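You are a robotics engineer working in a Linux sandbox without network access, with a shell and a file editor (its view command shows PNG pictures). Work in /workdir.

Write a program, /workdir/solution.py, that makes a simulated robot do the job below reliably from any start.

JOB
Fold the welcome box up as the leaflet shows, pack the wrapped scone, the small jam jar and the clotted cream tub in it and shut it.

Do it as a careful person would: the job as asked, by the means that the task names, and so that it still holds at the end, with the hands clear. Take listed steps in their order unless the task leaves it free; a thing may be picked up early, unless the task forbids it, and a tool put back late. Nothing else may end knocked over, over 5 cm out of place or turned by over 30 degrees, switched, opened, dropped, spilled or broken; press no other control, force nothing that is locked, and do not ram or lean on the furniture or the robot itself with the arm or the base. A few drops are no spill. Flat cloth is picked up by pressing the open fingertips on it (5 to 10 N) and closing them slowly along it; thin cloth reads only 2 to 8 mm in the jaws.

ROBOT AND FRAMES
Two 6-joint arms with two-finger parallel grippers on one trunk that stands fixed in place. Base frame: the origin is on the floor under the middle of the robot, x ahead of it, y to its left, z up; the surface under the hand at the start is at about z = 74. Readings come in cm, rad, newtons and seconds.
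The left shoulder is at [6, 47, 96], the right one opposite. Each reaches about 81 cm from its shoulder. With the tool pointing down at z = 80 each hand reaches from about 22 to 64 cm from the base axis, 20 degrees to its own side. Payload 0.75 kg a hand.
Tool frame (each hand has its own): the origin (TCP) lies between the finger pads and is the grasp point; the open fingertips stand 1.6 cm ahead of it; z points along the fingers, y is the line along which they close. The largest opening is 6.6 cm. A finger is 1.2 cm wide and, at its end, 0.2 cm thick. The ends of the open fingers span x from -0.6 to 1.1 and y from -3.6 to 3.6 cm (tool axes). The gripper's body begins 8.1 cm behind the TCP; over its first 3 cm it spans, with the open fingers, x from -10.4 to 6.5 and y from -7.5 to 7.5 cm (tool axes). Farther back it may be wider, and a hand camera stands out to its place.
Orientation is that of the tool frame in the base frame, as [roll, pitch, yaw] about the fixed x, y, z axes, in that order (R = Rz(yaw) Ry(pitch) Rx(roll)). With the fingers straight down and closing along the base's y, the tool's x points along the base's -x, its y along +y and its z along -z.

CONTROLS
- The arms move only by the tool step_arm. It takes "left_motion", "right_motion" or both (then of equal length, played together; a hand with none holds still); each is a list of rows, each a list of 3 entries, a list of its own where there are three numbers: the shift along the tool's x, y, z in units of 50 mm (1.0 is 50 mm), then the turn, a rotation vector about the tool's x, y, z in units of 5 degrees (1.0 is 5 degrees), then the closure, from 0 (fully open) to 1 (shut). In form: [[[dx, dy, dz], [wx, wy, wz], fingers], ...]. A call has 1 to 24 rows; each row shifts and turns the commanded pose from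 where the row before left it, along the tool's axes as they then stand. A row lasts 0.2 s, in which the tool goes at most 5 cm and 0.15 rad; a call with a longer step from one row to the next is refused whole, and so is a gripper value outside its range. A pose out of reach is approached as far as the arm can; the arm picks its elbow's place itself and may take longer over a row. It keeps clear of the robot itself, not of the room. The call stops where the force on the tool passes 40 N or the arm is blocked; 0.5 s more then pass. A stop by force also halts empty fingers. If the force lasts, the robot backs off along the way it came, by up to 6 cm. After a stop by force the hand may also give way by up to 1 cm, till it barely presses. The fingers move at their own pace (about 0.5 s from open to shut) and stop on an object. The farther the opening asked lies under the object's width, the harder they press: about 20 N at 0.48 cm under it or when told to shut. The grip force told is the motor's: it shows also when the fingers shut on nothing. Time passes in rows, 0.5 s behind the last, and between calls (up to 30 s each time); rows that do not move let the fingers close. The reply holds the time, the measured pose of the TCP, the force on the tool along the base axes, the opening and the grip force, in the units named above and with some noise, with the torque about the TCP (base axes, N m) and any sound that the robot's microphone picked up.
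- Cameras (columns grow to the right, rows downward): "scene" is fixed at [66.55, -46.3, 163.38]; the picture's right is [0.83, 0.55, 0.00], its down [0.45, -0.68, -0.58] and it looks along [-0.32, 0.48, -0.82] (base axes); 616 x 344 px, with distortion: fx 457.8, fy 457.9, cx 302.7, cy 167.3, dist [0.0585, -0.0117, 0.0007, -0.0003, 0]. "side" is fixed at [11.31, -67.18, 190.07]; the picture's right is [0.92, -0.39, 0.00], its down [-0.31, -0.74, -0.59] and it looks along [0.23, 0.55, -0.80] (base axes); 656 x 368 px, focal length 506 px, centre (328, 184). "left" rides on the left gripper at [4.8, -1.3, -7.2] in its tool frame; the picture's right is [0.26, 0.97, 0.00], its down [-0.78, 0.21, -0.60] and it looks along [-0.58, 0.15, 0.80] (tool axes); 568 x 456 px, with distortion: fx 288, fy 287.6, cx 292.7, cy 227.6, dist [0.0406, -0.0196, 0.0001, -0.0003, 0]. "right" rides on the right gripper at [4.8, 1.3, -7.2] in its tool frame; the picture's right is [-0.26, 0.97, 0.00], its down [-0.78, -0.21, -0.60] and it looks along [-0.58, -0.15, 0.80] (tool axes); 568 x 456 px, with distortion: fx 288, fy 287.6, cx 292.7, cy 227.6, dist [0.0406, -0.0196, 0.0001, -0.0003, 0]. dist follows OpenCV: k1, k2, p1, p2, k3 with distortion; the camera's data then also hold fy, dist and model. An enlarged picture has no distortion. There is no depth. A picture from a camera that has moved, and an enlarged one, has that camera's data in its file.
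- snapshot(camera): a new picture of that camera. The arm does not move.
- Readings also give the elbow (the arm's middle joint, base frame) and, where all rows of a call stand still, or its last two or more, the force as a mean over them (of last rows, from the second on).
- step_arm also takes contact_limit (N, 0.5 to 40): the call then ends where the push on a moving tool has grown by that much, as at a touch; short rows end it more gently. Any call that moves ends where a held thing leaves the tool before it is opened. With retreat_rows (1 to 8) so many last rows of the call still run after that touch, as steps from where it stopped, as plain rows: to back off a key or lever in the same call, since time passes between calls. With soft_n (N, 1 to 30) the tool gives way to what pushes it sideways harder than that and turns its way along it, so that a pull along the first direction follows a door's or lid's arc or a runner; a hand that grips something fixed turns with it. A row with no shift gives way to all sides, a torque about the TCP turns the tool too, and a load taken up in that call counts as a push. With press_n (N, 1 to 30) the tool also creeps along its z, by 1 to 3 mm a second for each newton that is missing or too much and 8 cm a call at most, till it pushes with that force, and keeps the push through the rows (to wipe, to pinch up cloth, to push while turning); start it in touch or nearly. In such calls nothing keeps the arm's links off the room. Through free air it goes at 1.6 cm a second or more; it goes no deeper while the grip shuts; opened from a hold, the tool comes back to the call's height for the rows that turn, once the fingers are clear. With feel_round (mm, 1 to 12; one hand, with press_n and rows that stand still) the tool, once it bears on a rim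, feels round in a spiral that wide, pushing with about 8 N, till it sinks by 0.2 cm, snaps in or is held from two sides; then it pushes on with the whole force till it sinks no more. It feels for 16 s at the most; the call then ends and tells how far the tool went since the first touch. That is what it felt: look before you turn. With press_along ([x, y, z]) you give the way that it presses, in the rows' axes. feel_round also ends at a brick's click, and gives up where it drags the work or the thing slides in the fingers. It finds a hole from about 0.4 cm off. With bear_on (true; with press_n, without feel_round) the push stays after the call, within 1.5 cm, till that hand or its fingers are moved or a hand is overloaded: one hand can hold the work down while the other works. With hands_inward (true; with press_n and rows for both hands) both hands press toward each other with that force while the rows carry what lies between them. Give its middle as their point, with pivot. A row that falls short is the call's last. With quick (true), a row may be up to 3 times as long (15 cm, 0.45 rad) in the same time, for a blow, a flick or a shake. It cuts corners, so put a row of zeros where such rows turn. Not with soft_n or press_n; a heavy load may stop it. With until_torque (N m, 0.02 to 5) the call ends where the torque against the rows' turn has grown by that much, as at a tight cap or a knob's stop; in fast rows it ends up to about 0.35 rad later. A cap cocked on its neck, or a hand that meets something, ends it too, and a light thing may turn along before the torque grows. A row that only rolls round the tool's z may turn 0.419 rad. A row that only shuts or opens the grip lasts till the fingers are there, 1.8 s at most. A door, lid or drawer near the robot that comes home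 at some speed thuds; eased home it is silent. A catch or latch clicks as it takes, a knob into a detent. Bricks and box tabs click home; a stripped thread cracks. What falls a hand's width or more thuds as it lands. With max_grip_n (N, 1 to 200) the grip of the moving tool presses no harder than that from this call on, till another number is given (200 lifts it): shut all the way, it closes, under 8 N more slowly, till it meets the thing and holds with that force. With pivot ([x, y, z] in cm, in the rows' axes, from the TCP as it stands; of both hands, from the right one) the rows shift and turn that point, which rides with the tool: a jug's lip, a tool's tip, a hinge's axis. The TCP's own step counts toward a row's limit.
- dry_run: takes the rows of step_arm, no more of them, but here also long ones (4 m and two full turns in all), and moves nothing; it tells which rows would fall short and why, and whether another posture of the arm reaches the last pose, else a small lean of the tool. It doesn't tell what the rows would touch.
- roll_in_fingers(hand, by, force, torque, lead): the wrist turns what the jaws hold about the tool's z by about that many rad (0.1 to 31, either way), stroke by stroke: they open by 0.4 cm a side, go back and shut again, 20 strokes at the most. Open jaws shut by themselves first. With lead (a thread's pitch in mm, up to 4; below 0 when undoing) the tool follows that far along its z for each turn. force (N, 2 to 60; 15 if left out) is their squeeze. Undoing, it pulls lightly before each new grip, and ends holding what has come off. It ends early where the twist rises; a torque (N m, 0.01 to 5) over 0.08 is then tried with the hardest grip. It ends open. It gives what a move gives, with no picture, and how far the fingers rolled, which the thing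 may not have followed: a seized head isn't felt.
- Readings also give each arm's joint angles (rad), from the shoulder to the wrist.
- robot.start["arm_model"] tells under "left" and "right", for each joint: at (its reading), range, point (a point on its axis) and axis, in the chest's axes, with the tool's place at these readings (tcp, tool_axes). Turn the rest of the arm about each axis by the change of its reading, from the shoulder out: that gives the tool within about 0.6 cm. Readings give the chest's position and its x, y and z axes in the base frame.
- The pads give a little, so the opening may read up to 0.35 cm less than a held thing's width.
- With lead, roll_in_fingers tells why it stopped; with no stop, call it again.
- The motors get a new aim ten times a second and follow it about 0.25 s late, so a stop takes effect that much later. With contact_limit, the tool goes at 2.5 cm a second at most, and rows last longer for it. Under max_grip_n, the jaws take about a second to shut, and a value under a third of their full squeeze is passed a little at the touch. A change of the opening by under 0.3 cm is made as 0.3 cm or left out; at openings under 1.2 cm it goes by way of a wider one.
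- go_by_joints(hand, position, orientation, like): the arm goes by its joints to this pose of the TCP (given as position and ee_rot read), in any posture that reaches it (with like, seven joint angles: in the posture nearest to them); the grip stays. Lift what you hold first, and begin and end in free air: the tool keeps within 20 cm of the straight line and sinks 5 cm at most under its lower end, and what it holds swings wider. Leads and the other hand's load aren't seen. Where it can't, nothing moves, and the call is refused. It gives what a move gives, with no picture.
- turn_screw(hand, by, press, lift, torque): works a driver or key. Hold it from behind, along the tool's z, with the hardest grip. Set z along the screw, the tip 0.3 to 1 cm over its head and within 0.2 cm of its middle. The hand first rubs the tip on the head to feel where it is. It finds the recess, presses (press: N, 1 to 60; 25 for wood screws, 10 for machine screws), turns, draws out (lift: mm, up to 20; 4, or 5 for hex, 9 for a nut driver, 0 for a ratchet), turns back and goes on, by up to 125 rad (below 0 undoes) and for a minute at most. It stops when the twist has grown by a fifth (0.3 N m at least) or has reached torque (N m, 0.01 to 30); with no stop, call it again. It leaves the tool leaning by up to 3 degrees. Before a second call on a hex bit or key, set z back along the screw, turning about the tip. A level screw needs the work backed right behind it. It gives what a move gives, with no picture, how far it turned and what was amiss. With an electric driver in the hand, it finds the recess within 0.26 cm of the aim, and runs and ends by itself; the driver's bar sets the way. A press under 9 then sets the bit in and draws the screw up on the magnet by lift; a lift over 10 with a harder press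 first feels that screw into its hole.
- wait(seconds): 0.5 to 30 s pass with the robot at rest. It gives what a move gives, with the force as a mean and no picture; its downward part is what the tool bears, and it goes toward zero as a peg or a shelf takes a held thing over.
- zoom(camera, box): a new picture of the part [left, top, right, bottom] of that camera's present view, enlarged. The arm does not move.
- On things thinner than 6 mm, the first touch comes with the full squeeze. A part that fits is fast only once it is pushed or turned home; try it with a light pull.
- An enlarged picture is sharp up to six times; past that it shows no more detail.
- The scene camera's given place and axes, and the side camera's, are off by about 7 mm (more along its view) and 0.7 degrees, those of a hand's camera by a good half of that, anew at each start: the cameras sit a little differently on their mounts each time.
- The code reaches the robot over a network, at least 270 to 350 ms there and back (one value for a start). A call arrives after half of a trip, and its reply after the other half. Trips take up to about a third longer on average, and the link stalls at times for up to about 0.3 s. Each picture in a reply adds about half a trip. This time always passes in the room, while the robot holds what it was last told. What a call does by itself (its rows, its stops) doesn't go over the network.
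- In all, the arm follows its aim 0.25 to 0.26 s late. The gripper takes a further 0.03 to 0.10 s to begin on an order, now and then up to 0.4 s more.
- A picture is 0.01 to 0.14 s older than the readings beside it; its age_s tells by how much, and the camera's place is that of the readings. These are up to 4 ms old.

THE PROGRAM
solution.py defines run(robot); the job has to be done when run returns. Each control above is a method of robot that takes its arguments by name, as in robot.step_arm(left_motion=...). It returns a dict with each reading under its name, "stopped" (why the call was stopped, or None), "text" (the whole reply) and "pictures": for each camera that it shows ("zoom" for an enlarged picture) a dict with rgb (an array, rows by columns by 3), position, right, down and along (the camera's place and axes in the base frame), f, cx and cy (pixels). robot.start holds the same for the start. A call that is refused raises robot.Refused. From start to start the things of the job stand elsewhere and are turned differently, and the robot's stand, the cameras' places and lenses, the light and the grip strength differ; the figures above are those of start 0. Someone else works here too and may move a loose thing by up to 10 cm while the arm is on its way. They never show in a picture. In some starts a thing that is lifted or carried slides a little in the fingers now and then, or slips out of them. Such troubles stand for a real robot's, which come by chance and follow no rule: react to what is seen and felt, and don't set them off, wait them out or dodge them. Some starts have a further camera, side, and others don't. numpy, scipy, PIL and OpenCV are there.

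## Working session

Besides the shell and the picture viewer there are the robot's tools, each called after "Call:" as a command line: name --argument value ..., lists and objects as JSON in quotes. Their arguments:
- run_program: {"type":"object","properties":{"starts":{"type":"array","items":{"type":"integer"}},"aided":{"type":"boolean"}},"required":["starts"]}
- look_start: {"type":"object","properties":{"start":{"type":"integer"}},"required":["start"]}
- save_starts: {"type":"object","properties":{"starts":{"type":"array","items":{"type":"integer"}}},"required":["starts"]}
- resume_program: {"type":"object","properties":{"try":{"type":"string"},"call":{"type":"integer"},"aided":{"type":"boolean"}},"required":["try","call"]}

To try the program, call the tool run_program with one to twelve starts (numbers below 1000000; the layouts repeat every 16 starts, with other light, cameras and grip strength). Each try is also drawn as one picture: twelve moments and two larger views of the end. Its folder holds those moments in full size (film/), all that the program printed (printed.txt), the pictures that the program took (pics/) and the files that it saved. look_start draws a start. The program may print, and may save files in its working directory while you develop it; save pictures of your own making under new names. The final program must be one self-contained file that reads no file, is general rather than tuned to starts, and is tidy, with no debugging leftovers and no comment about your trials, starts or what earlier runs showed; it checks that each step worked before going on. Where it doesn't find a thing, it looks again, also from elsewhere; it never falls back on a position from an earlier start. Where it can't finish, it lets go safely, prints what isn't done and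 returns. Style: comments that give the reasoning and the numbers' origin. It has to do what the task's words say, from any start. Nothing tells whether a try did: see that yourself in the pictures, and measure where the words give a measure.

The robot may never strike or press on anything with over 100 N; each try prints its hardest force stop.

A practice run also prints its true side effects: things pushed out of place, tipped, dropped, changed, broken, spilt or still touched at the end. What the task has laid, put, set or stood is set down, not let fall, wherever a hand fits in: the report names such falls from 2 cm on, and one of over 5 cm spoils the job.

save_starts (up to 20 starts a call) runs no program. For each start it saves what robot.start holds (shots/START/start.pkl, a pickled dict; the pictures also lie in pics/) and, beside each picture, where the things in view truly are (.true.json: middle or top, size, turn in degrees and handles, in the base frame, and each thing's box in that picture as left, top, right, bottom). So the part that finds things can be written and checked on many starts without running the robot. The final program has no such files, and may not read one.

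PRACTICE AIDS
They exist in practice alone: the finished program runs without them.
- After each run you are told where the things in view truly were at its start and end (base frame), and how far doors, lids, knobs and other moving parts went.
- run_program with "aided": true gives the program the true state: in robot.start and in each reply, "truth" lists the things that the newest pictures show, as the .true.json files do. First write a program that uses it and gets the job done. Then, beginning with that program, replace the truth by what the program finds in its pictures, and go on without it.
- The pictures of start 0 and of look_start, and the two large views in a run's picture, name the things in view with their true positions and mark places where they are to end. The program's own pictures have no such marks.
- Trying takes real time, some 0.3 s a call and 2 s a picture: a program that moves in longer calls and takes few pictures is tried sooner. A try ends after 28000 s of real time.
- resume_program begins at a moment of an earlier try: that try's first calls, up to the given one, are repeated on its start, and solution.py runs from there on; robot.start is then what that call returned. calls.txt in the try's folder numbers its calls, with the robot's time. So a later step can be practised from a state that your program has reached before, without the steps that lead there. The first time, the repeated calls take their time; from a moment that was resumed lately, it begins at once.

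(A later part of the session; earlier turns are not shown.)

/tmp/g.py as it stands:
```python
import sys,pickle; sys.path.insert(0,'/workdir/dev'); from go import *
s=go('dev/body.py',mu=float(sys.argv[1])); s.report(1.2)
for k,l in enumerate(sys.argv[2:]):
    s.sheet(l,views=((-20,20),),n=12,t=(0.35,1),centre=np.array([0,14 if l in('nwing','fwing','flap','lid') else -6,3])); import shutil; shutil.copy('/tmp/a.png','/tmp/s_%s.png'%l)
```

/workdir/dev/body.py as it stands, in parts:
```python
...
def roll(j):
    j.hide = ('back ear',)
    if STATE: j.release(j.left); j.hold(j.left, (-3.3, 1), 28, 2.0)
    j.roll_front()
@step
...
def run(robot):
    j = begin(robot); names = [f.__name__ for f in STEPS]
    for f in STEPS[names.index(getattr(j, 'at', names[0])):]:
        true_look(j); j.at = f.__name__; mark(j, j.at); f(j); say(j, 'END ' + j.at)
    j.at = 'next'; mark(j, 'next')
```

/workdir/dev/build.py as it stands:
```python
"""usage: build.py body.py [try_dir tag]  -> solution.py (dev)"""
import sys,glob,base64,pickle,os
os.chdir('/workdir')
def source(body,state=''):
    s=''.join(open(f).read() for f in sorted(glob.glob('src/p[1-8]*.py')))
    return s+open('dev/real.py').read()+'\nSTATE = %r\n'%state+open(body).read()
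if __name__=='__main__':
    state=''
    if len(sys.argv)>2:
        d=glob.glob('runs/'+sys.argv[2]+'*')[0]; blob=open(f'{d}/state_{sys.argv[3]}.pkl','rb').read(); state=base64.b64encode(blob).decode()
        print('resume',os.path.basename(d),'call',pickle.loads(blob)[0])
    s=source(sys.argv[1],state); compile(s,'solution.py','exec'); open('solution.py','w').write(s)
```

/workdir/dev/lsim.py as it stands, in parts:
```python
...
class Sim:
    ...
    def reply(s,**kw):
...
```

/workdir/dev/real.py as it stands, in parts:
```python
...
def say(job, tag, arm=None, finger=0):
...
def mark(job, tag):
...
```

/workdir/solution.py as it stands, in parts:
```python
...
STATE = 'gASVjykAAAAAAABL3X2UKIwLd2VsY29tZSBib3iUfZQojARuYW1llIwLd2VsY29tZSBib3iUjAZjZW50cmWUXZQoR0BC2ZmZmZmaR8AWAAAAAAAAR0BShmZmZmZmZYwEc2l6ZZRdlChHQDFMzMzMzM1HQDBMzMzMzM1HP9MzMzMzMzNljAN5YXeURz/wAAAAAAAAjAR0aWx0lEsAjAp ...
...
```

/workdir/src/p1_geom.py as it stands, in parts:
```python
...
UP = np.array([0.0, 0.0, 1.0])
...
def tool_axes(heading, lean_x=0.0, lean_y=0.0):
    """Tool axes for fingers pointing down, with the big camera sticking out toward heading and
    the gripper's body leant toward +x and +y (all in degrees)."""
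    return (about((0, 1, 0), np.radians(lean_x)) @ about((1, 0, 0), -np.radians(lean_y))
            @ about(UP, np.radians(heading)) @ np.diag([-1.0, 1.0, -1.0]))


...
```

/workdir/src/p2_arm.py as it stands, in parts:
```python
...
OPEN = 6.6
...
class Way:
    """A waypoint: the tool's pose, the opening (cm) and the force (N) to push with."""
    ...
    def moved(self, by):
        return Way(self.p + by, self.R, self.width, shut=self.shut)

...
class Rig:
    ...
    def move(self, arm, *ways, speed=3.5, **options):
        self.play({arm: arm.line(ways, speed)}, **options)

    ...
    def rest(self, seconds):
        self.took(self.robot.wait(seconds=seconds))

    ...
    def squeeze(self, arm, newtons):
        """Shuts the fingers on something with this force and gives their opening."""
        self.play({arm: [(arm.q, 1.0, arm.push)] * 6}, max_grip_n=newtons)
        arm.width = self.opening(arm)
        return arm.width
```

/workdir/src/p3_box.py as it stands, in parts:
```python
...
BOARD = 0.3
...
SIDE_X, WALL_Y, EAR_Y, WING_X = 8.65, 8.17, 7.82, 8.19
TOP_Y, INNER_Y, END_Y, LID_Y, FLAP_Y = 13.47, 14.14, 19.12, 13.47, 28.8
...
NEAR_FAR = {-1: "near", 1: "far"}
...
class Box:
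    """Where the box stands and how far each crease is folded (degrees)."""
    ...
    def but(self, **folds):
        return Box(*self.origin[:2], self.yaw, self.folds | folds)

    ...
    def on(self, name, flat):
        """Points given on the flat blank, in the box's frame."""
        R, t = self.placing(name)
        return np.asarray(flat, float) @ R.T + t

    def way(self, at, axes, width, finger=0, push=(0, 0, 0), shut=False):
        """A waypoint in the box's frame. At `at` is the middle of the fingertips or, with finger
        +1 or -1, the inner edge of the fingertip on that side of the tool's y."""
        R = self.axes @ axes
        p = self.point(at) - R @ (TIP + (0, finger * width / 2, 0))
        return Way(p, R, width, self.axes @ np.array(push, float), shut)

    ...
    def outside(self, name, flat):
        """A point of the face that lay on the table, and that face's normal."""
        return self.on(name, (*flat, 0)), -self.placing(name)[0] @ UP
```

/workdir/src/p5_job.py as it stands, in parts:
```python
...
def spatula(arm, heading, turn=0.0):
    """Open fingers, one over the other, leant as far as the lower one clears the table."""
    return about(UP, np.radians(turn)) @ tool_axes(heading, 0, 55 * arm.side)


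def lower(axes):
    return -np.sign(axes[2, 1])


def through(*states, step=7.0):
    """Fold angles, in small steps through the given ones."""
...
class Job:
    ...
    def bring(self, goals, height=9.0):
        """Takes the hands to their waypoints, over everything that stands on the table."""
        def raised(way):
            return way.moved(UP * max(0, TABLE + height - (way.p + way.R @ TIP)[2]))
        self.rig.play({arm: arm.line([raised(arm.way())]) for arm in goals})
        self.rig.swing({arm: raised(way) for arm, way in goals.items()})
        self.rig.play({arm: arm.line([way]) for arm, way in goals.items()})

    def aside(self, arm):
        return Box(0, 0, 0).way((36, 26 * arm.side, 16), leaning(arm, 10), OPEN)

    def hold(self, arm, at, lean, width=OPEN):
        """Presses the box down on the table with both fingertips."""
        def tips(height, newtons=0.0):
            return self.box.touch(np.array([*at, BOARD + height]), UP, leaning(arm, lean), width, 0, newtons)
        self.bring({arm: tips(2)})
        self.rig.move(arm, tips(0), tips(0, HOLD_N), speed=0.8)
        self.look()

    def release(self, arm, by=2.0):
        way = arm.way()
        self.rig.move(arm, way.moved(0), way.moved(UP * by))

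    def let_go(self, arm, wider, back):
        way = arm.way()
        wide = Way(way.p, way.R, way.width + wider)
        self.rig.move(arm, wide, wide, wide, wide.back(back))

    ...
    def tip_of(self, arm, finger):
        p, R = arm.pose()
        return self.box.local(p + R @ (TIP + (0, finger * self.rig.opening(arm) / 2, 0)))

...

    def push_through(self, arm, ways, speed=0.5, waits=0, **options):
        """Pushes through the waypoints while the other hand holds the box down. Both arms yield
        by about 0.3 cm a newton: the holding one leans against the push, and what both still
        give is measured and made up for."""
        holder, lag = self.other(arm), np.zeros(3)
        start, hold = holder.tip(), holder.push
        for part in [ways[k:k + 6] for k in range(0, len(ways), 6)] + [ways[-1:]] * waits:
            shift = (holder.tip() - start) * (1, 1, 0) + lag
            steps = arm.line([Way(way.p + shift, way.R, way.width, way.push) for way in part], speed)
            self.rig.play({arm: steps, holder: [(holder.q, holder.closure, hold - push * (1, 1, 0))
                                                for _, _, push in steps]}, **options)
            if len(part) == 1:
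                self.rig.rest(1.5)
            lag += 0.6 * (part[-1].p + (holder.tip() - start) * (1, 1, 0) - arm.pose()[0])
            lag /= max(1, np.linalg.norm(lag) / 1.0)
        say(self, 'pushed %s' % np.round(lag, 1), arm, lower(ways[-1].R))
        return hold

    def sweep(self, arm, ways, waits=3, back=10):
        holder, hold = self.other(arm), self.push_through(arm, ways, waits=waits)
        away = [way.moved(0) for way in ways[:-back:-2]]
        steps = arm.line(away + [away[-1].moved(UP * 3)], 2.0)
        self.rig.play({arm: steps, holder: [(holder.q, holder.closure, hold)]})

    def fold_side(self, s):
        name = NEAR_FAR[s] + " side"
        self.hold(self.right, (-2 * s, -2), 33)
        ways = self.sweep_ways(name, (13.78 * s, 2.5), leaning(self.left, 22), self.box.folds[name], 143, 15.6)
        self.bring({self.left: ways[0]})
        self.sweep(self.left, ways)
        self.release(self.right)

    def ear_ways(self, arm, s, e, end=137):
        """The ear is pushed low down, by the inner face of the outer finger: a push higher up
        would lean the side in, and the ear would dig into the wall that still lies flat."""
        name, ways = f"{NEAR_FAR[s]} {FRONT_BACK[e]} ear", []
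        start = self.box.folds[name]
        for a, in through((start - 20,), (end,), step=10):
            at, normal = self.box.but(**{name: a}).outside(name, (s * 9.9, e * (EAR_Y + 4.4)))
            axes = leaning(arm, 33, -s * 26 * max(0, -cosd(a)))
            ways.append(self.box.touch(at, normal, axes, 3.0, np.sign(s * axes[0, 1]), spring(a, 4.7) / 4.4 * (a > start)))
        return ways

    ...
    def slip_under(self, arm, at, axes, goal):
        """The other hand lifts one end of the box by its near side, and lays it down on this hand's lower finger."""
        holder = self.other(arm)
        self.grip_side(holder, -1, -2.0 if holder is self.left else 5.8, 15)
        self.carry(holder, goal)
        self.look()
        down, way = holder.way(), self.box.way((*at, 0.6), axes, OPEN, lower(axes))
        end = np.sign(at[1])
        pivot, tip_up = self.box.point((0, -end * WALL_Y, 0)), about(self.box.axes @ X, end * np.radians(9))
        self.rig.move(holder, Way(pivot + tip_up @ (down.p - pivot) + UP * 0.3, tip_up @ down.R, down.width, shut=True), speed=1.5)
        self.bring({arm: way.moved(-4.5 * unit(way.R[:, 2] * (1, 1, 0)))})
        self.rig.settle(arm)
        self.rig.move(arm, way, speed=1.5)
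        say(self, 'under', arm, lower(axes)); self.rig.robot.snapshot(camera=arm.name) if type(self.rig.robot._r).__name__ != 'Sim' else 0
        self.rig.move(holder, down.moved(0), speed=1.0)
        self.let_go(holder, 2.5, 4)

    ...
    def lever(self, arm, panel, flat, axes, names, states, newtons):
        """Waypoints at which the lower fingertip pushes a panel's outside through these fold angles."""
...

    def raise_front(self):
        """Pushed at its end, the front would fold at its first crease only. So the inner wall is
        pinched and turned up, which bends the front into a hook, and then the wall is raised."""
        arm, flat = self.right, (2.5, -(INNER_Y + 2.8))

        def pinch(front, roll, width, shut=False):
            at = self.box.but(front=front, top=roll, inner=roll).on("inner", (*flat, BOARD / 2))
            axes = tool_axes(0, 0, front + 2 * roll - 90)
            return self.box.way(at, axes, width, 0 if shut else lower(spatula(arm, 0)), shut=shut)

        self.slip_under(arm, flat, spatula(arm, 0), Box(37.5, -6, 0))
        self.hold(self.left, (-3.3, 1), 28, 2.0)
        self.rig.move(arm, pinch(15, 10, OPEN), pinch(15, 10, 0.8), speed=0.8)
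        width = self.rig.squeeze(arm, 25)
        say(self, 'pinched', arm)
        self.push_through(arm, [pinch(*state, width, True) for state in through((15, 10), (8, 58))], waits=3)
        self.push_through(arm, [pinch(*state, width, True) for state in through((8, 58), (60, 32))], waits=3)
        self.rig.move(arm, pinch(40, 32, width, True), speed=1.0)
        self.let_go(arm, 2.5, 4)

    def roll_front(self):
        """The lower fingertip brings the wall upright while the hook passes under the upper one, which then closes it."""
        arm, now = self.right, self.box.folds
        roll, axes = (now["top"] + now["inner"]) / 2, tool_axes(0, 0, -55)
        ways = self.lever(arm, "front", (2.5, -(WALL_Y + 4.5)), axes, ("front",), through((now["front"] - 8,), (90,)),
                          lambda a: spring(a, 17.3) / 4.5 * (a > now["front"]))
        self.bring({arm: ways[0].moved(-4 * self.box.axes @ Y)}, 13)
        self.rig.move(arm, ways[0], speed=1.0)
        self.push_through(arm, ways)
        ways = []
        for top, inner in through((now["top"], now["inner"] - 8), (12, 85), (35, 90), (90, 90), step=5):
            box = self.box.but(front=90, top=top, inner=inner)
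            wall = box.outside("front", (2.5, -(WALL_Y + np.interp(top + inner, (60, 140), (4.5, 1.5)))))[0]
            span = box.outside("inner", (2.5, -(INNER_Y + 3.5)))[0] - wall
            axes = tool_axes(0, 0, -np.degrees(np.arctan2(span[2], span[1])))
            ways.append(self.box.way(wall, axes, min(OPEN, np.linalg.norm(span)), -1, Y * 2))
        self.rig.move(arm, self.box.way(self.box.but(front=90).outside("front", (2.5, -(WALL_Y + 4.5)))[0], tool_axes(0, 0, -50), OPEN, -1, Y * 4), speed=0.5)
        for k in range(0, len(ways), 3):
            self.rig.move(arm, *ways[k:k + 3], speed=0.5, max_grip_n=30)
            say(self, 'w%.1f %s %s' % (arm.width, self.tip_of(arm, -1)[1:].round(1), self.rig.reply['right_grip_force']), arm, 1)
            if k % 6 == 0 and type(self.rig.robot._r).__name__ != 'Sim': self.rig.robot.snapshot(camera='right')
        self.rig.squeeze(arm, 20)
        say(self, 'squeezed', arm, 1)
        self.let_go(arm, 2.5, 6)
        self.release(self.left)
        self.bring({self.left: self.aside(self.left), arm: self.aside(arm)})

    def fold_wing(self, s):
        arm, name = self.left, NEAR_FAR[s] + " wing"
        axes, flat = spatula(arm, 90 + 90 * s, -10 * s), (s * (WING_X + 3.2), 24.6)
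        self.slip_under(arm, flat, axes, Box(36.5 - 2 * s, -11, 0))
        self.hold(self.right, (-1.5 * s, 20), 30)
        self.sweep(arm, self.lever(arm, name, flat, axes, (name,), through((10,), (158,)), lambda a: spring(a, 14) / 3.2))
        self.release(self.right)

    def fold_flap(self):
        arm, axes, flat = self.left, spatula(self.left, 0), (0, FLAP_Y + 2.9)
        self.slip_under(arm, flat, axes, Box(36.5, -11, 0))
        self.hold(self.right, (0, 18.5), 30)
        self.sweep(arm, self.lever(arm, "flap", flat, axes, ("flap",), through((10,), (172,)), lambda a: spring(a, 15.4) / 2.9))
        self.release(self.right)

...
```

```bash
cd /workdir; head -24 runs/044_start5/printed.txt | cut -c1-200; ls runs/044_start5/pics | grep png
```

```text
[roll call 221 t=445]
pushed [-0.1 -0.3 -0.1] tip[2.24, -8.43, 4.7] F[-7, -8, 4] w6.60 box(37.7 -5.2 2.2 t0) front=91 top=5 inner=55 ns=81 nfe=92 fs=74 ffe=94
w4.6 [-8.   4.7] 0.4 tip[2.22, -5.67, 8.09] F[-1, -3, -6] w4.68 box(37.7 -4.8 3.8 t0) front=86 top=6 inner=60 ns=81 nfe=89 fs=74 ffe=88
w4.7 [-7.8  4.5] 1.3 tip[2.29, -5.13, 7.55] F[-8, -5, 7] w4.73 box(37.7 -4.8 3.8 t0) front=88 top=6 inner=67 ns=81 nfe=89 fs=74 ffe=92
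w4.6 [-7.6  4.2] 2.3 tip[2.27, -4.66, 7.08] F[-10, -5, 11] w4.76 box(37.7 -4.8 3.8 t0) front=91 top=6 inner=71 ns=81 nfe=91 fs=75 ffe=97
w4.4 [-7.4  4.1] 4.9 tip[2.3, -4.43, 6.58] F[-10, -7, 13] w4.64 box(37.7 -4.8 3.8 t0) front=92 top=6 inner=78 ns=81 nfe=101 fs=76 ffe=100
w4.1 [-7.3  3.9] 11.0 tip[2.34, -4.39, 6.22] F[-13, -10, 20] w4.50 box(37.7 -4.8 3.8 t0) front=92 top=6 inner=82 ns=81 nfe=105 fs=78 ffe=101
w3.6 [-7.3  3.8] 14.2 tip[2.4, -4.57, 5.93] F[-5, -3, 25] w4.25 box(37.7 -4.8 4.0 t0) front=92 top=5 inner=89 ns=81 nfe=102 fs=79 ffe=100
w3.0 [-7.3  3.8] 19.0 tip[2.46, -4.72, 5.66] F[-18, -13, 27] w3.96 box(37.7 -4.8 4.0 t0) front=92 top=7 inner=92 ns=81 nfe=101 fs=80 ffe=100
w2.1 [-7.3  4. ] 23.0 tip[2.4, -4.99, 5.33] F[-18, -11, 28] w3.48 box(37.8 -4.8 4.0 t0) front=91 top=4 inner=103 ns=83 nfe=98 fs=82 ffe=97
w1.3 [-7.3  3.3] 23.5 tip[2.44, -6.22, 4.03] F[-10, -5, 17] w2.28 box(37.8 -4.7 4.0 t0) front=90 top=22 inner=119 ns=85 nfe=90 fs=85 ffe=90
w1.0 [-7.4  3.2] 17.7 tip[2.4, -6.58, 3.85] F[8, 11, 5] w1.84 box(37.8 -4.8 4.0 t0) front=90 top=28 inner=124 ns=86 nfe=90 fs=86 ffe=90
squeezed tip[2.4, -6.9, 3.72] F[3, 6, 5] w1.52 box(37.8 -4.8 3.8 t0) front=90 top=36 inner=125 ns=87 nfe=90 fs=87 ffe=90
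END roll  box(37.8 -6.2 -1.1 t0) front=52 top=16 inner=73 ns=86 nfe=84 fs=81 ffe=82
[nwing call 254 t=500]
under tip[-11.14, 25.0, 0.34] F[-5, 6, 5] w6.60 box(38.9 -11.3 0.8 t8) front=52 top~15 inner=73 back=-2 ns=87 nfe=85 fs=81 ffe~82
pushed [-0.2 -0.4  0.9] tip[-5.35, 24.74, 1.25] F[-2, -1, -4] w6.58 box(39.5 -11.0 1.9 t0) front=51 top~15 inner~73 ns=86 nw=166 nfe=84 fs=81 ffe=82
END nwing  box(39.5 -11.0 1.9 t0) front=51 top~15 inner~73 ns=86 nw=98 nfe=84 fs=81 ffe=82
[fwing call 286 t=560]
under tip[11.51, 24.65, 0.69] F[-9, 4, 6] w6.60 box(34.8 -11.6 0.7 t8) front=51 top~15 inner=72 back=-2 ns=88 nw=98 nfe=85 fs~81 ffe~82
pushed [ 0.5 -0.2  0.8] tip[4.98, 24.92, 1.48] F[10, -2, -6] w6.58 box(34.6 -11.8 -1.2 t0) front~51 top~15 inner~72 ns=86 nw=98 nfe=84 fs=81 fw=163 ffe=82
END fwing  box(34.5 -11.7 -1.2 t0) front~51 top~15 inner~72 ns=86 nw=98 nfe=84 fs=81 fw=96 ffe=82
[flap call 317 t=620]
under tip[-0.13, 31.97, 0.46] F[-7, 3, 5] w6.60 box(36.7 -11.3 0.1 t8) front=51 top~15 inner=72 back=-2 ns=88 nw=98 nfe=85 fs~81 fw=93 ffe~82
280_right.png
283_right.png
286_right.png
289_right.png
292_right.png
315_left.png
348_left.png
381_left.png
```

```bash
cd /workdir
python3 - <<'E'
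s=open('src/p5_job.py').read()
s=s.replace("""        self.bring({self.left: ways[0]})
        self.sweep(self.left, ways)
""","""        self.bring({self.left: ways[0]})
        self.sweep(self.left, ways + [Way(ways[-1].p, ways[-1].R, OPEN, -UP * 12)])
""")
s=s.replace("""            at, normal = self.box.but(**{name: a}).outside(name, (s * 9.9, e * (EAR_Y + 4.4)))
""","""            at, normal = self.box.but(**{name: a, NEAR_FAR[s] + " side": 90}).outside(name, (s * 10.1, e * (EAR_Y + 4.4)))
            at[2] -= np.interp(a, (30, end), (0, 0.4))
""")
a=s.index("    def raise_front("); b=s.index("    def roll_front(")
s=s[:a]+'''    def raise_front(self):
        """Pushed at its end, the front would fold at its first crease only. So the inner wall is
        pinched and turned up, which bends the front into a hook, and then the wall is raised."""
        arm, flat = self.right, (2.3, -(INNER_Y + 2.8))

        def pinch(front, inner, width, shut=False, pull=0):
            at = self.box.but(front=front, top=6, inner=inner).on("inner", (*flat, BOARD / 2))
            axes = tool_axes(0, 0, front + 6 + inner - 90)
            return self.box.way(at, axes, width, 0 if shut else lower(spatula(arm, 0)), -Y * pull, shut)

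        self.slip_under(arm, flat, spatula(arm, 0), Box(37.5, -6, 0))
        self.hold(self.left, (-3.3, 1.5), 28, 2.0)
        self.rig.move(arm, pinch(19, 10, OPEN), pinch(19, 10, 1.3), speed=0.8)
        width = self.rig.squeeze(arm, 20)
        say(self, 'pinched', arm)
        self.rig.move(arm, *[pinch(*state, width, True, 3) for state in through((19, 10), (8, 98))], speed=0.5)
        self.rig.rest(5)
        say(self, 'hook', arm)
        self.rig.move(arm, *[pinch(*state, width, True) for state in through((8, 98), (52, 57))], speed=0.5)
        self.rig.rest(4)
        say(self, 'wall', arm)
        self.rig.move(arm, pinch(36, 57, width, True), speed=1.0)
        self.let_go(arm, 2.5, 4)

'''+s[b:]
s=s.replace("(2.5, -(WALL_Y","(2.3, -(WALL_Y").replace("(2.5, -(INNER_Y + 3.5","(2.3, -(INNER_Y + 4.0")
s=s.replace("through((10,), (172,))","through((10,), (165,))")
s=s.replace("            if k % 6 == 0 and type(self.rig.robot._r).__name__ != 'Sim': self.rig.robot.snapshot(camera='right')\n","")
s=s.replace("        say(self, 'squeezed', arm, 1)\n","        say(self, 'squeezed', arm, 1)\n        mark(self, 'squeezed')\n")
open('src/p5_job.py','w').write(s)
s=open('dev/body.py').read()
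s=s.replace("    if STATE: j.release(j.left); j.hold(j.left, (-3.3, 1), 28, 2.0)\n","")
s=s.replace("f(j); say(j, 'END ' + j.at)\n","f(j); say(j, 'END ' + j.at)\n        if j.at == LAST: j.at = (names + ['next'])[names.index(LAST) + 1]; return mark(j, j.at)\n")
open('dev/body.py','w').write(s)
s=open('dev/build.py').read()
s=s.replace("'\\nSTATE = %r\\n'%state","'\\nSTATE = %r\\nLAST = %r\\n'%(state,os.environ.get('TO'))")
open('dev/build.py','w').write(s)
E
TO=roll python3 /tmp/g.py 1.5 2>&1 | cut -c1-320 | grep -vE '^  (park|near|far)'
```

```text
END park  box(44.8 3.0 -6.0 ) 
pushed [ 0.9  0.4 -0. ] tip[-6.43, 2.24, 2.66] F[-25, 14, 20] w6.67 box(40.4 4.9 -0.2 ) ns=136 nfe=-14 nbe=-15
END near  box(40.5 4.9 -0.4 ) ns=79
pushed [-0.9 -0.3 -0.2] tip[-0.1, 2.63, 2.62] F[15, -6, 1] w6.66 box(34.5 4.9 2.4 ) ns=79 fs=132 ffe=-8 fbe=-9
END far  box(34.3 5.0 3.1 ) ns=79 fs=76
pushed [-0.7  0.6 -0.4] tip[-1.77, -5.33, 0.59] F[-17, -37, 23] w2.98 box(38.6 5.5 0.5 ) ns=85 nfe=127 fs=76
pushed [-0.6 -0.  -0.8] tip[2.68, -5.25, 0.6] F[-1, -5, 16] w2.98 box(38.6 5.5 0.6 ) ns=79 nfe=73 fs=80 ffe=133
END fears  box(38.6 5.5 0.6 ) ns=79 nfe=73 fs=77 ffe=77
pushed [-0.6 -0.7 -0.4] tip[-1.78, 5.36, 0.58] F[-14, 33, 26] w2.97 box(38.8 5.1 1.2 ) ns=85 nfe=73 nbe=127 fs=76 ffe=77
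pushed [-0.6 -0.1 -0.8] tip[2.68, 5.32, 0.6] F[-3, 9, 18] w2.96 box(38.9 5.0 0.6 ) ns=79 nfe=73 nbe=72 fs=80 ffe=77 fbe=132
END bears  box(38.9 5.0 0.6 ) ns=79 nfe=73 nbe=72 fs=77 ffe=77 fbe=76
under tip[2.72, -19.08, 0.54] F[-12, -9, 11] w6.62 box(37.2 -4.4 2.7 ) front=6 back=-4 lid=-2 ns=87 nfe=73 nbe=72 fs=76 ffe=77 fbe=76
pinched tip[2.23, -15.88, 4.13] F[-5, -1, 8] w0.26 box(37.3 -4.8 4.5 ) front=23 top=7 inner=5 ns=79 nfe=73 nbe=72 fs=77 ffe=77 fbe=76
hook tip[2.3, -13.04, 3.88] F[-21, -18, 9] w0.28 box(37.3 -4.9 4.6 ) front=7 top=47 inner=54 ns=79 nfe=73 nbe=72 fs=77 ffe=77 fbe=76
wall tip[2.29, -10.85, 7.11] F[-22, -25, 2] w0.27 box(37.3 -4.8 4.6 ) front=46 top=33 inner=35 ns=77 nfe=76 nbe=72 fs=77 ffe=77 fbe=76
END front  box(37.3 -4.8 4.6 ) front=21 top=24 inner=28 ns=78 nfe=73 nbe=72 fs=77 ffe=77 fbe=76
pushed [-0.  0.  0.] tip[2.3, -8.5, 4.58] F[-16, -16, 10] w6.62 box(37.3 -4.8 4.7 ) front=87 top=24 inner=28 ns=75 nfe=89 fs=75 ffe=89
w5.3 [-8.4  4.4] 1.076088093595331 tip[2.42, -6.14, 8.5] F[-3, -5, -10] w5.32 box(36.9 -3.8 6.3 ) front=74 top=34 inner=37 ns=75 nfe=85 fs=75 ffe=85
w5.2 [-8.3  4.5] 1.0563364808860456 tip[2.42, -5.72, 8.06] F[-3, -5, -9] w5.21 box(36.9 -3.8 6.4 ) front=74 top=37 inner=40 ns=75 nfe=85 fs=75 ffe=85
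w5.2 [-8.2  4.4] 0.7595229794504235 tip[2.45, -5.52, 7.71] F[-17, -12, 9] w5.26 box(36.8 -3.6 6.7 ) front=74 top=40 inner=43 ns=75 nfe=84 fs=75 ffe=85
w5.2 [-8.1  4.3] 0.6735961792064131 tip[2.49, -5.29, 7.33] F[-19, -13, 12] w5.22 box(36.8 -3.6 6.8 ) front=74 top=43 inner=45 ns=75 nfe=85 fs=75 ffe=85
w5.1 [-8.   4.1] 1.2545620570106735 tip[2.55, -5.17, 6.89] F[-20, -14, 14] w5.11 box(36.9 -3.6 6.8 ) front=74 top=45 inner=49 ns=75 nfe=85 fs=75 ffe=85
w4.9 [-7.9  4.1] 2.65437027803398 tip[2.6, -5.04, 6.5] F[-21, -15, 16] w4.93 box(36.9 -3.5 6.9 ) front=76 top=44 inner=53 ns=76 nfe=87 fs=76 ffe=87
w4.5 [-7.7  4. ] 5.7865789915748564 tip[2.65, -5.01, 6.02] F[-23, -16, 19] w4.67 box(36.9 -3.5 7.0 ) front=77 top=44 inner=58 ns=78 nfe=88 fs=78 ffe=88
w4.0 [-7.7  3.9] 8.969420547483736 tip[2.7, -5.27, 5.53] F[-24, -18, 23] w4.25 box(36.9 -3.5 7.1 ) front=77 top=45 inner=65 ns=81 nfe=87 fs=81 ffe=87
w3.4 [-7.5  3.7] 13.953231143266947 tip[2.74, -5.57, 5.01] F[-24, -17, 24] w3.70 box(36.9 -3.5 7.2 ) front=79 top=44 inner=74 ns=83 nfe=88 fs=83 ffe=88
w2.5 [-7.3  3.6] 20.0 tip[2.74, -5.87, 4.24] F[-21, -14, 20] w3.00 box(36.9 -3.5 7.2 ) front=82 top=46 inner=86 ns=86 nfe=88 fs=87 ffe=88
w1.6 [-7.   3.4] 17.482712620400278 tip[2.72, -6.52, 3.51] F[-18, -13, 16] w2.01 box(36.9 -3.5 7.1 ) front=87 top=53 inner=101 ns=88 nfe=89 fs=88 ffe=89
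   SOUND a click
w1.0 [-7.2  3.1] 10.291575539881592 tip[2.66, -7.4, 2.87] F[-19, -18, 14] w1.23 box(36.9 -3.6 6.6 ) front=90 top=88 inner=92 ns=86 nfe=89 fs=86 ffe=89
squeezed tip[2.64, -7.37, 2.78] F[-18, -17, 13] w1.14 box(36.9 -3.6 6.4 ) front=91 top=89 inner=91 ns=87 nfe=90 fs=87 ffe=90
END roll  box(36.8 -4.0 4.3 ) front=89 top=82 inner=84 ns=86 nfe=89 fs=86 ffe=89
sim 281 s real 19 s
  fears: left finger1 | near side 8N, left finger-1 | near side 6N, base | left finger-1 6N, base | left finger1 8N, near front ear | right finger-1 4N, base | right finger1 15N, far front ear | right finger1 3N, base | right finger-1 9N || GAPS left rail | platform 0.4, near front ear | right rail 0.7 j4 0.19
  bears: base | right finger1 9N, base | right finger-1 6N, left finger1 | near back ear 3N, base | left finger-1 18N, far back ear | left finger-1 3N, base | left finger1 21N || GAPS left rail | near back ear 0.7 j4 0.25
  front: left finger1 | near side 10N, left finger-1 | near side 7N, inner | right finger-1 14N, base | left finger-1 7N, base | left finger1 5N, inner | right finger1 8N || GAPS left cam | right rail 1.0 
  roll: base | left finger1 5N, base | left finger-1 6N, front | right finger-1 20N, inner | right finger1 12N || GAPS left rail | right rail 0.7, left finger-1 | right rail 0.7 
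  squeezed: base | left finger1 3N, inner | right finger1 9N, front | right finger-1 20N, base | left finger-1 0N, left finger-1 | right rail 40N || GAPS left rail | right rail 0.3, left body | right rail 1.1, left cam | right rail 0.9, left cam | right finger1 0.4, left finger-1 | right rail -0.0 
```

```bash
cd /workdir; python3 - <<'E'
s=open('src/p5_job.py').read()
s=s.replace("(s * 10.1, e * (EAR_Y + 4.4))","(s * 10.55, e * (EAR_Y + 4.4))").replace("(30, end), (0, 0.4)","(30, end), (0, 0.25)")
s=s.replace("self.hold(self.left, (-3.3, 1.5), 28, 2.0)","self.hold(self.left, (-2.3, 1.5), 28, 4.0)")
s=s.replace("(2.3, -(","(2.8, -(").replace("(60, 140), (4.5, 1.5)","(60, 140), (4.5, 1.25)")
old=s[s.index("        for k in range(0, len(ways), 3):"):s.index("        self.rig.squeeze(arm, 20)\n        say(self, 'squeezed'")]
s=s.replace(old,"        self.push_through(arm, ways, max_grip_n=30, talk=1)\n")
s=s.replace("def push_through(self, arm, ways, speed=0.5, waits=0, **options):","def push_through(self, arm, ways, speed=0.5, waits=0, talk=0, **options):")
s=s.replace("            lag /= max(1, np.linalg.norm(lag) / 1.0)\n","            lag /= max(1, np.linalg.norm(lag) / 1.0)\n            if talk: say(self, 'w%.1f %s %.0f' % (arm.width, self.tip_of(arm, -1)[1:].round(1), self.rig.reply[arm.name + '_grip_force']), arm, 1)\n")
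s=s.replace("        self.let_go(arm, 2.5, 6)\n        self.release(self.left)\n        self.bring({self.left: self.aside(self.left), arm: self.aside(arm)})","        self.release(self.left)\n        self.bring({self.left: self.aside(self.left)})\n        self.let_go(arm, 2.5, 6)\n        self.bring({arm: self.aside(arm)})")
open('src/p5_job.py','w').write(s)
E
TO=roll python3 /tmp/g.py 1.5 2>&1 | cut -c1-260 | grep -E '^  (fears|front|roll|squ)|END (bears|front|roll)|TROUB'; TO=roll python3 dev/build.py dev/body.py 041 far
```

```text
END bears  box(38.5 5.1 0.8 ) ns=79 nfe=79 nbe=80 fs=77 ffe=79 fbe=79
END front  box(36.8 -3.8 4.5 ) ns=79 nfe=79 nbe=80 fs=77 ffe=79 fbe=79
END roll  box(36.8 -3.9 5.7 ) ns=79 nfe=79 fs=77 ffe=79
  fears: left finger1 | near side 8N, left finger-1 | near side 6N, base | left finger-1 6N, base | left finger1 6N, near front ear | right finger-1 3N, far front ear | right finger1 3N || GAPS left rail | platform 0.4, near front ear | right rail 1.0 j4 0.20
  front: left finger1 | near side 10N, left finger-1 | near side 6N, inner | right finger-1 8N, base | left finger1 6N, base | left finger-1 7N || GAPS left cam | right rail 0.0 
  roll: base | left finger1 6N, base | left finger-1 11N, far front ear | right finger-1 8N, inner | right rail 24N, far front ear | right finger1 9N || GAPS right rail | table 0.2, inner | right rail -0.1, left cam | right rail 0.1 
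  squeezed: base | left finger1 6N, base | left finger-1 11N, far front ear | right finger1 1N, far front ear | right finger-1 2N, left cam | right rail 2N || GAPS left cam | right rail -0.0, left finger-1 | right rail 0.2 
resume 041_start5 call 62
```

```bash
cd /workdir; sed -i 's/end \* np.radians(9))/end * np.radians(11))/' src/p5_job.py; TO=roll python3 /tmp/g.py 1.5 2>&1 | cut -c1-260 | grep -E '^  (front|roll|squ)|under|END (front|roll)|TROUB'; TO=roll python3 dev/build.py dev/body.py 041 near
```

```text
under tip[3.08, -18.73, 0.55] F[-12, -7, 11] w6.61 box(37.3 -4.5 2.3 ) front=4 top=2 inner=2 back=-4 lid=-2 ns=83 nfe=79 nbe=80 fs=76 ffe=79 fbe=79
END front  box(37.4 -5.0 4.3 ) front=22 top=24 inner=28 ns=79 nfe=79 nbe=80 fs=77 ffe=79 fbe=79
END roll  box(37.0 -5.3 4.3 ) front=89 top=83 inner=83 ns=86 nfe=89 fs=86 ffe=89
  front: left finger1 | near side 10N, left finger-1 | near side 7N, inner | right finger-1 14N, base | left finger-1 7N, base | left finger1 5N, inner | right finger1 8N || GAPS left cam | right rail 0.7 
  roll: base | left finger1 5N, base | left finger-1 7N, front | right finger-1 14N, inner | right finger1 12N || GAPS left cam | right rail 0.9 
  squeezed: base | left finger1 3N, base | left finger-1 4N, inner | right finger1 12N, front | right finger-1 9N || GAPS left cam | right rail 0.6, left finger-1 | right rail 1.1 
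resume 041_start5 call 23
```

Call:
resume_program --try "runs/041_start5" --call 23 --aided true

```text
start 5: the program crashed; ended at 447 s after 192 calls; force stops 1, the hardest at 46 N; side effects: cream tea box is still touched; cream tea box front is still touched; cream tea box roll is still touched; cream tea box inner is still touched; picture: runs/045_start5/film.png
truly, at the start (base frame, cm): welcome box middle [44.8, 3.0, 74.1], turned -6.0 degrees; wrapped scone middle [61.6, -16.2, 75.5], turned 135.0 degrees; welcome box inside top [44.8, 3.2, 74.3], turned -6.0 degrees; small jam jar middle [44.7, -21.6, 75.6], turned 63.0 degrees; clotted cream tub middle [38.3, -30.2, 75.3], turned -17.0 degrees; welcome box left side middle [33.6, 4.3, 74.1], turned to -0.0 degrees (shut 90.0, open 0.0); welcome box left back ear middle [34.8, 15.0, 74.1], turned to 0.0 degrees (shut 90.0, open 0.0); welcome box back wall middle [46.0, 13.8, 74.1], turned to -0.0 degrees (shut 90.0, open 0.0); welcome box left front ear middle [32.4, -6.4, 74.1], turned to -0.0 degrees (shut 90.0, open 0.0); welcome box front wall middle [43.6, -7.7, 74.1], turned to -0.0 degrees (shut 90.0, open 0.0); welcome box inner wall middle [43.0, -13.6, 74.1], turned to -0.0 degrees (shut 90.0, open 0.0); welcome box left lid wing middle [37.0, 25.5, 74.1], turned to 0.0 degrees (shut 90.0, open 0.0); welcome box wall top middle [43.3, -10.7, 74.1], turned to -0.0 degrees (shut 90.0, open 0.0); welcome box lid middle [47.2, 24.0, 74.1], turned to 0.0 degrees (shut 90.0, open 0.0); welcome box right side middle [56.1, 1.8, 74.1], turned to -0.0 degrees (shut 90.0, open 0.0); welcome box right back ear middle [57.2, 12.5, 74.1], turned to 0.0 degrees (shut 90.0, open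 0.0)
truly, at the end (base frame, cm): welcome box middle [37.8, -3.9, 74.2], turned 5.0 degrees; wrapped scone middle [61.6, -16.2, 75.5], turned 135.0 degrees; welcome box inside top [37.8, -3.8, 74.3], turned 5.0 degrees; small jam jar middle [54.7, -24.9, 75.6], turned 53.0 degrees; clotted cream tub middle [54.3, -15.9, 75.3], turned -12.0 degrees; welcome box inner wall middle [38.6, -12.3, 81.5], turned to 71.2 degrees (shut 90.0, open 0.0); welcome box wall top middle [38.8, -14.1, 79.5], turned to -2.9 degrees (shut 90.0, open 0.0); welcome box front wall middle [38.7, -13.0, 76.7], turned to 68.6 degrees (shut 90.0, open 0.0); welcome box right front ear middle [45.1, -11.4, 77.5], turned to 83.0 degrees (shut 90.0, open 0.0); welcome box left side middle [28.8, -4.8, 76.8], turned to 80.6 degrees (shut 90.0, open 0.0); welcome box left back ear middle [30.9, 3.7, 77.2], turned to 81.7 degrees (shut 90.0, open 0.0); welcome box left front ear middle [32.4, -12.6, 77.3], turned to 84.8 degrees (shut 90.0, open 0.0); welcome box back wall middle [36.8, 6.9, 74.2], turned to 0.2 degrees (shut 90.0, open 0.0); welcome box right side middle [47.1, -3.0, 76.8], turned to 75.7 degrees (shut 90.0, open 0.0); welcome box right back ear middle [43.5, 5.1, 77.4], turned to 78.8 degrees (shut 90.0, open 0.0); welcome box lid middle [35.9, 17.1, 74.2], turned to -0.0 degrees (shut 90.0, open 0.0)
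truly, parts that move: welcome box left side turns from 90 (shut) to 0 (open) degrees: -0 at the start, -0.5 to 145.8 on the way, 80.6 at the end; welcome box left back ear turns from 90 (shut) to 0 (open) degrees: 0 at the start, -26.6 to 141 on the way, 81.7 at the end; welcome box back wall turns from 90 (shut) to 0 (open) degrees: -0 at the start, -1.7 to 4.3 on the way, 0.2 at the end; welcome box left front ear turns from 90 (shut) to 0 (open) degrees: -0 at the start, -26.6 to 144.4 on the way, 84.8 at the end; welcome box front wall turns from 90 (shut) to 0 (open) degrees: -0 at the start, -0 to 90 on the way, 68.6 at the end; welcome box inner wall turns from 90 (shut) to 0 (open) degrees: -0 at the start, -0 to 93.5 on the way, 71.2 at the end; welcome box left lid wing turns from 90 (shut) to 0 (open) degrees: 0 at the start, 0 to 0.6 on the way, 0.6 at the end; welcome box wall top turns from 90 (shut) to 0 (open) degrees: -0 at the start, -5.7 to 13.3 on the way, -2.9 at the end
2 fs=76 ffe=80 fbe=136
END bears  box(37.9 5.2 0.8 t0) ns=82 nfe=79 nbe=82 fs=76 ffe=80 fbe=80
[front call 174 t=355]
under tip[3.05, -17.12, 0.56] F[-7, -4, 5] w6.60 box(37.7 -5.5 0.0 t8) back=4 ns=88 nfe=79 nbe=82 fs=76 ffe=80 fbe=79
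pinched tip[2.72, -15.95, 3.93] F[0, 0, 2] w0.20 box(37.7 -5.8 0.9 t0) front=23 top=7 inner=6 ns=86 nfe=79 nbe=82 fs=76 ffe=80 fbe=79
hook tip[2.6, -13.09, 3.41] F[-12, -7, 3] w0.20 box(37.8 -5.7 1.0 t0) front=8 top=10 inner=94 ns=86 nfe=79 nbe=82 fs=76 ffe=80 fbe=79
wall tip[2.59, -10.73, 7.07] F[-9, -10, 0] w0.20 box(37.8 -5.7 1.2 t0) front=51 top=4 inner=61 ns=83 nfe=82 nbe=82 fs=76 ffe=80 fbe=79
END front  box(37.8 -5.7 1.2 t0) front=26 inner=53 ns=83 nfe=80 nbe=82 fs=76 ffe=80 fbe=79
[roll call 206 t=428]
pushed [-0.1 -0.4 -0.1] tip[2.29, -8.55, 4.84] F[-8, -7, 5] w6.60 box(37.7 -5.2 4.0 t0) front=90 inner=43 ns=81 nfe=90 fs=76 ffe=90
w5.2 [-8.   5.3] 15 tip[2.43, -5.82, 9.02] F[-12, -11, 16] w5.54 box(37.8 -4.0 5.0 t0) front=73 top=-6 inner=66 ns=81 nfe=86 fs=76 ffe=84
   STOP stopped in row 6 (right hand): the force on the tool passed its limit at 46 N (the readings are from after the stop); the commanded pose is now the measured one
Traceback (most recent call last):
  File "solution.py", line 915, in run
    true_look(j); j.at = f.__name__; mark(j, j.at); f(j); say(j, 'END ' + j.at)
                                                    ~^^^
  File "solution.py", line 899, in roll
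    j.roll_front()
    ~~~~~~~~~~~~^^
  File "solution.py", line 707, in roll_front
    self.push_through(arm, ways, max_grip_n=30, talk=1)
    ~~~~~~~~~~~~~~~~~^^^^^^^^^^^^^^^^^^^^^^^^^^^^^^^^^^
  File "solution.py", line 591, in push_through
    self.rig.play({arm: steps, holder: [(holder.q, holder.closure, hold - push * (1, 1, 0))
    ~~~~~~~~~~~~~^^^^^^^^^^^^^^^^^^^^^^^^^^^^^^^^^^^^^^^^^^^^^^^^^^^^^^^^^^^^^^^^^^^^^^^^^^
  File "solution.py", line 280, in play
    raise Stopped(reply["stopped"])
<run_path>.Stopped: stopped in row 6 (right hand): the force on the tool passed its limit at 46 N (the readings are from after the stop); the commanded pose is now the measured one
```

```bash
cd /workdir; head -14 runs/045_start5/printed.txt | cut -c1-200; cat > /tmp/end.py <<'E'
import cv2,sys,glob
a=cv2.imread(glob.glob('/workdir/runs/%s*/film.png'%sys.argv[1])[0]); cv2.imwrite('/tmp/b.png',a[600:])
E
python3 /tmp/end.py 045
```

```text
[near call 23 t=46]
missed tip[-13.15, 9.45, 0.28] F[-10, 9, 13] w4.85 box(44.8 3.0 -6.2 t0) 
pushed [ 0.7 -0.3  0.6] tip[-5.97, 2.54, 2.39] F[-12, 8, 6] w6.48 box(39.4 5.4 1.9 t0) ns=143 nfe=-22 nbe=-22
END near  box(39.5 5.4 1.8 t0) ns=86 nfe=-12 nbe=-12
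[far call 61 t=125]
pushed [-0.3 -0.4  0.3] tip[-0.53, 2.68, 2.59] F[13, -8, 0] w6.60 box(35.3 5.5 3.0 t0) ns=85 nfe=-12 nbe=-12 fs=139 ffe=-10 fbe=-10
END far  box(35.3 5.6 2.9 t0) ns=85 nfe=-12 nbe=-12 fs=82
[fears call 103 t=217]
pushed [ 0.3 -0.4  0. ] tip[-2.43, -4.89, 0.94] F[6, 7, -6] w3.14 box(38.0 5.3 0.3 t0) ns=80 nfe=138 nbe=-12 fs=82
pushed [-0.2 -0.1 -0. ] tip[2.37, -4.87, 0.78] F[6, 5, -6] w3.13 box(38.0 5.3 0.8 t0) ns=80 nfe=80 nbe=-12 fs=77 ffe=137
END fears  box(38.0 5.3 0.8 t0) ns=80 nfe=80 nbe=-12 fs=77 ffe=81
[bears call 144 t=295]
pushed [ 0.3  0.2 -0. ] tip[-2.62, 4.83, 0.74] F[7, -7, -7] w2.99 box(37.9 5.2 0.9 t0) ns=82 nfe=79 nbe=140 fs=77 ffe=80
pushed [-0.   0.1 -0.1] tip[2.65, 4.96, 0.75] F[-3, 1, 5] w2.99 box(37.9 5.2 1.0 t0) ns=82 nfe=79 nbe=82 fs=76 ffe=80 fbe=136
```

View /tmp/b.png

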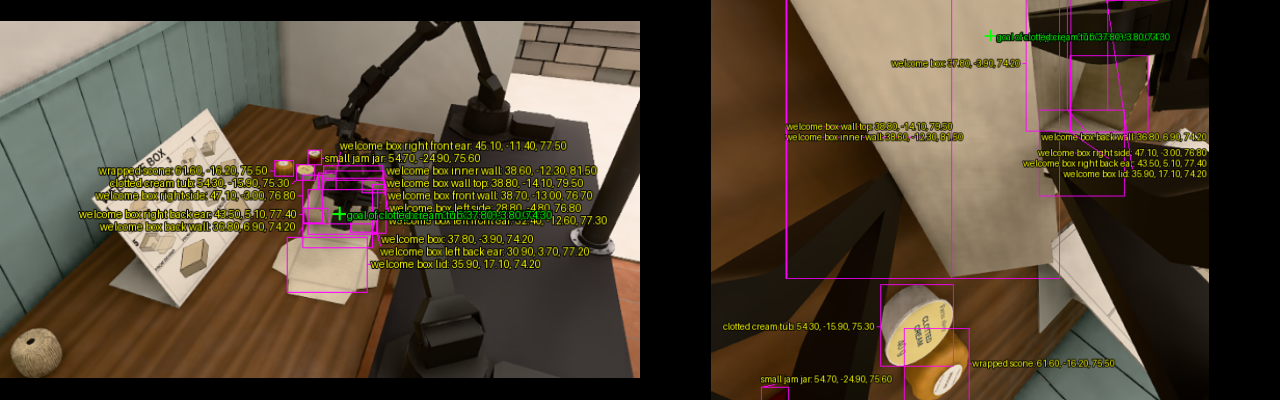

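```bash
cd /workdir; python3 - <<'E'
s=open('src/p5_job.py').read()
a=s.index("    def roll_front("); b=s.index("    def fold_wing(")
s=s[:a]+'''    def roll_front(self):
        """The lower fingertip brings the wall upright while the hook passes under the upper one, which then closes it."""
        arm, now, u = self.right, self.box.folds, 2.0
        ways = self.lever(arm, "front", (u, -(WALL_Y + 5.5)), tool_axes(0, 0, -55), ("front",),
                          through((now["front"] - 8,), (85,)), lambda a: 2 * (a > now["front"]))
        self.bring({arm: ways[0].moved(-4 * self.box.axes @ Y)}, 13)
        self.rig.move(arm, ways[0], speed=1.0)
        ways.append(self.box.way(self.box.but(front=85).outside("front", (u, -(WALL_Y + 5.5)))[0], tool_axes(0, 0, -55), 4.4, -1, Y * 2))
        self.push_through(arm, ways)
        ways = []
        for front, top, inner, height in through((85, 4, 55, 5.4), (85, 10, 85, 4.2), (85, 45, 92, 1.5), (90, 90, 90, 1.25), step=5):
            box = self.box.but(front=front, top=top, inner=inner)
            wall = box.outside("front", (u, -(WALL_Y + height)))[0]
            span = box.outside("inner", (u, -(INNER_Y + 4.0)))[0] - wall
            axes = tool_axes(0, 0, -np.degrees(np.arctan2(span[2], span[1])))
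            ways.append(self.box.way(wall, axes, np.linalg.norm(span), -1, Y * 2))
        self.push_through(arm, ways, max_grip_n=30, talk=1)
        self.rig.squeeze(arm, 20)
        say(self, 'squeezed', arm, 1)
        mark(self, 'squeezed')
        self.release(self.left)
        self.bring({self.left: self.aside(self.left)})
        self.let_go(arm, 2.5, 6)
        self.bring({arm: self.aside(arm)})

'''+s[b:]
s=s.replace("for part in [ways[k:k + 6] for k in range(0, len(ways), 6)] + [ways[-1:]] * waits:","n = 3 if talk else 6\n        for part in [ways[k:k + n] for k in range(0, len(ways), n)] + [ways[-1:]] * waits:")
open('src/p5_job.py','w').write(s)
E
TO=roll python3 dev/build.py dev/body.py 045 roll
```

```text
resume 045_start5 call 206
```

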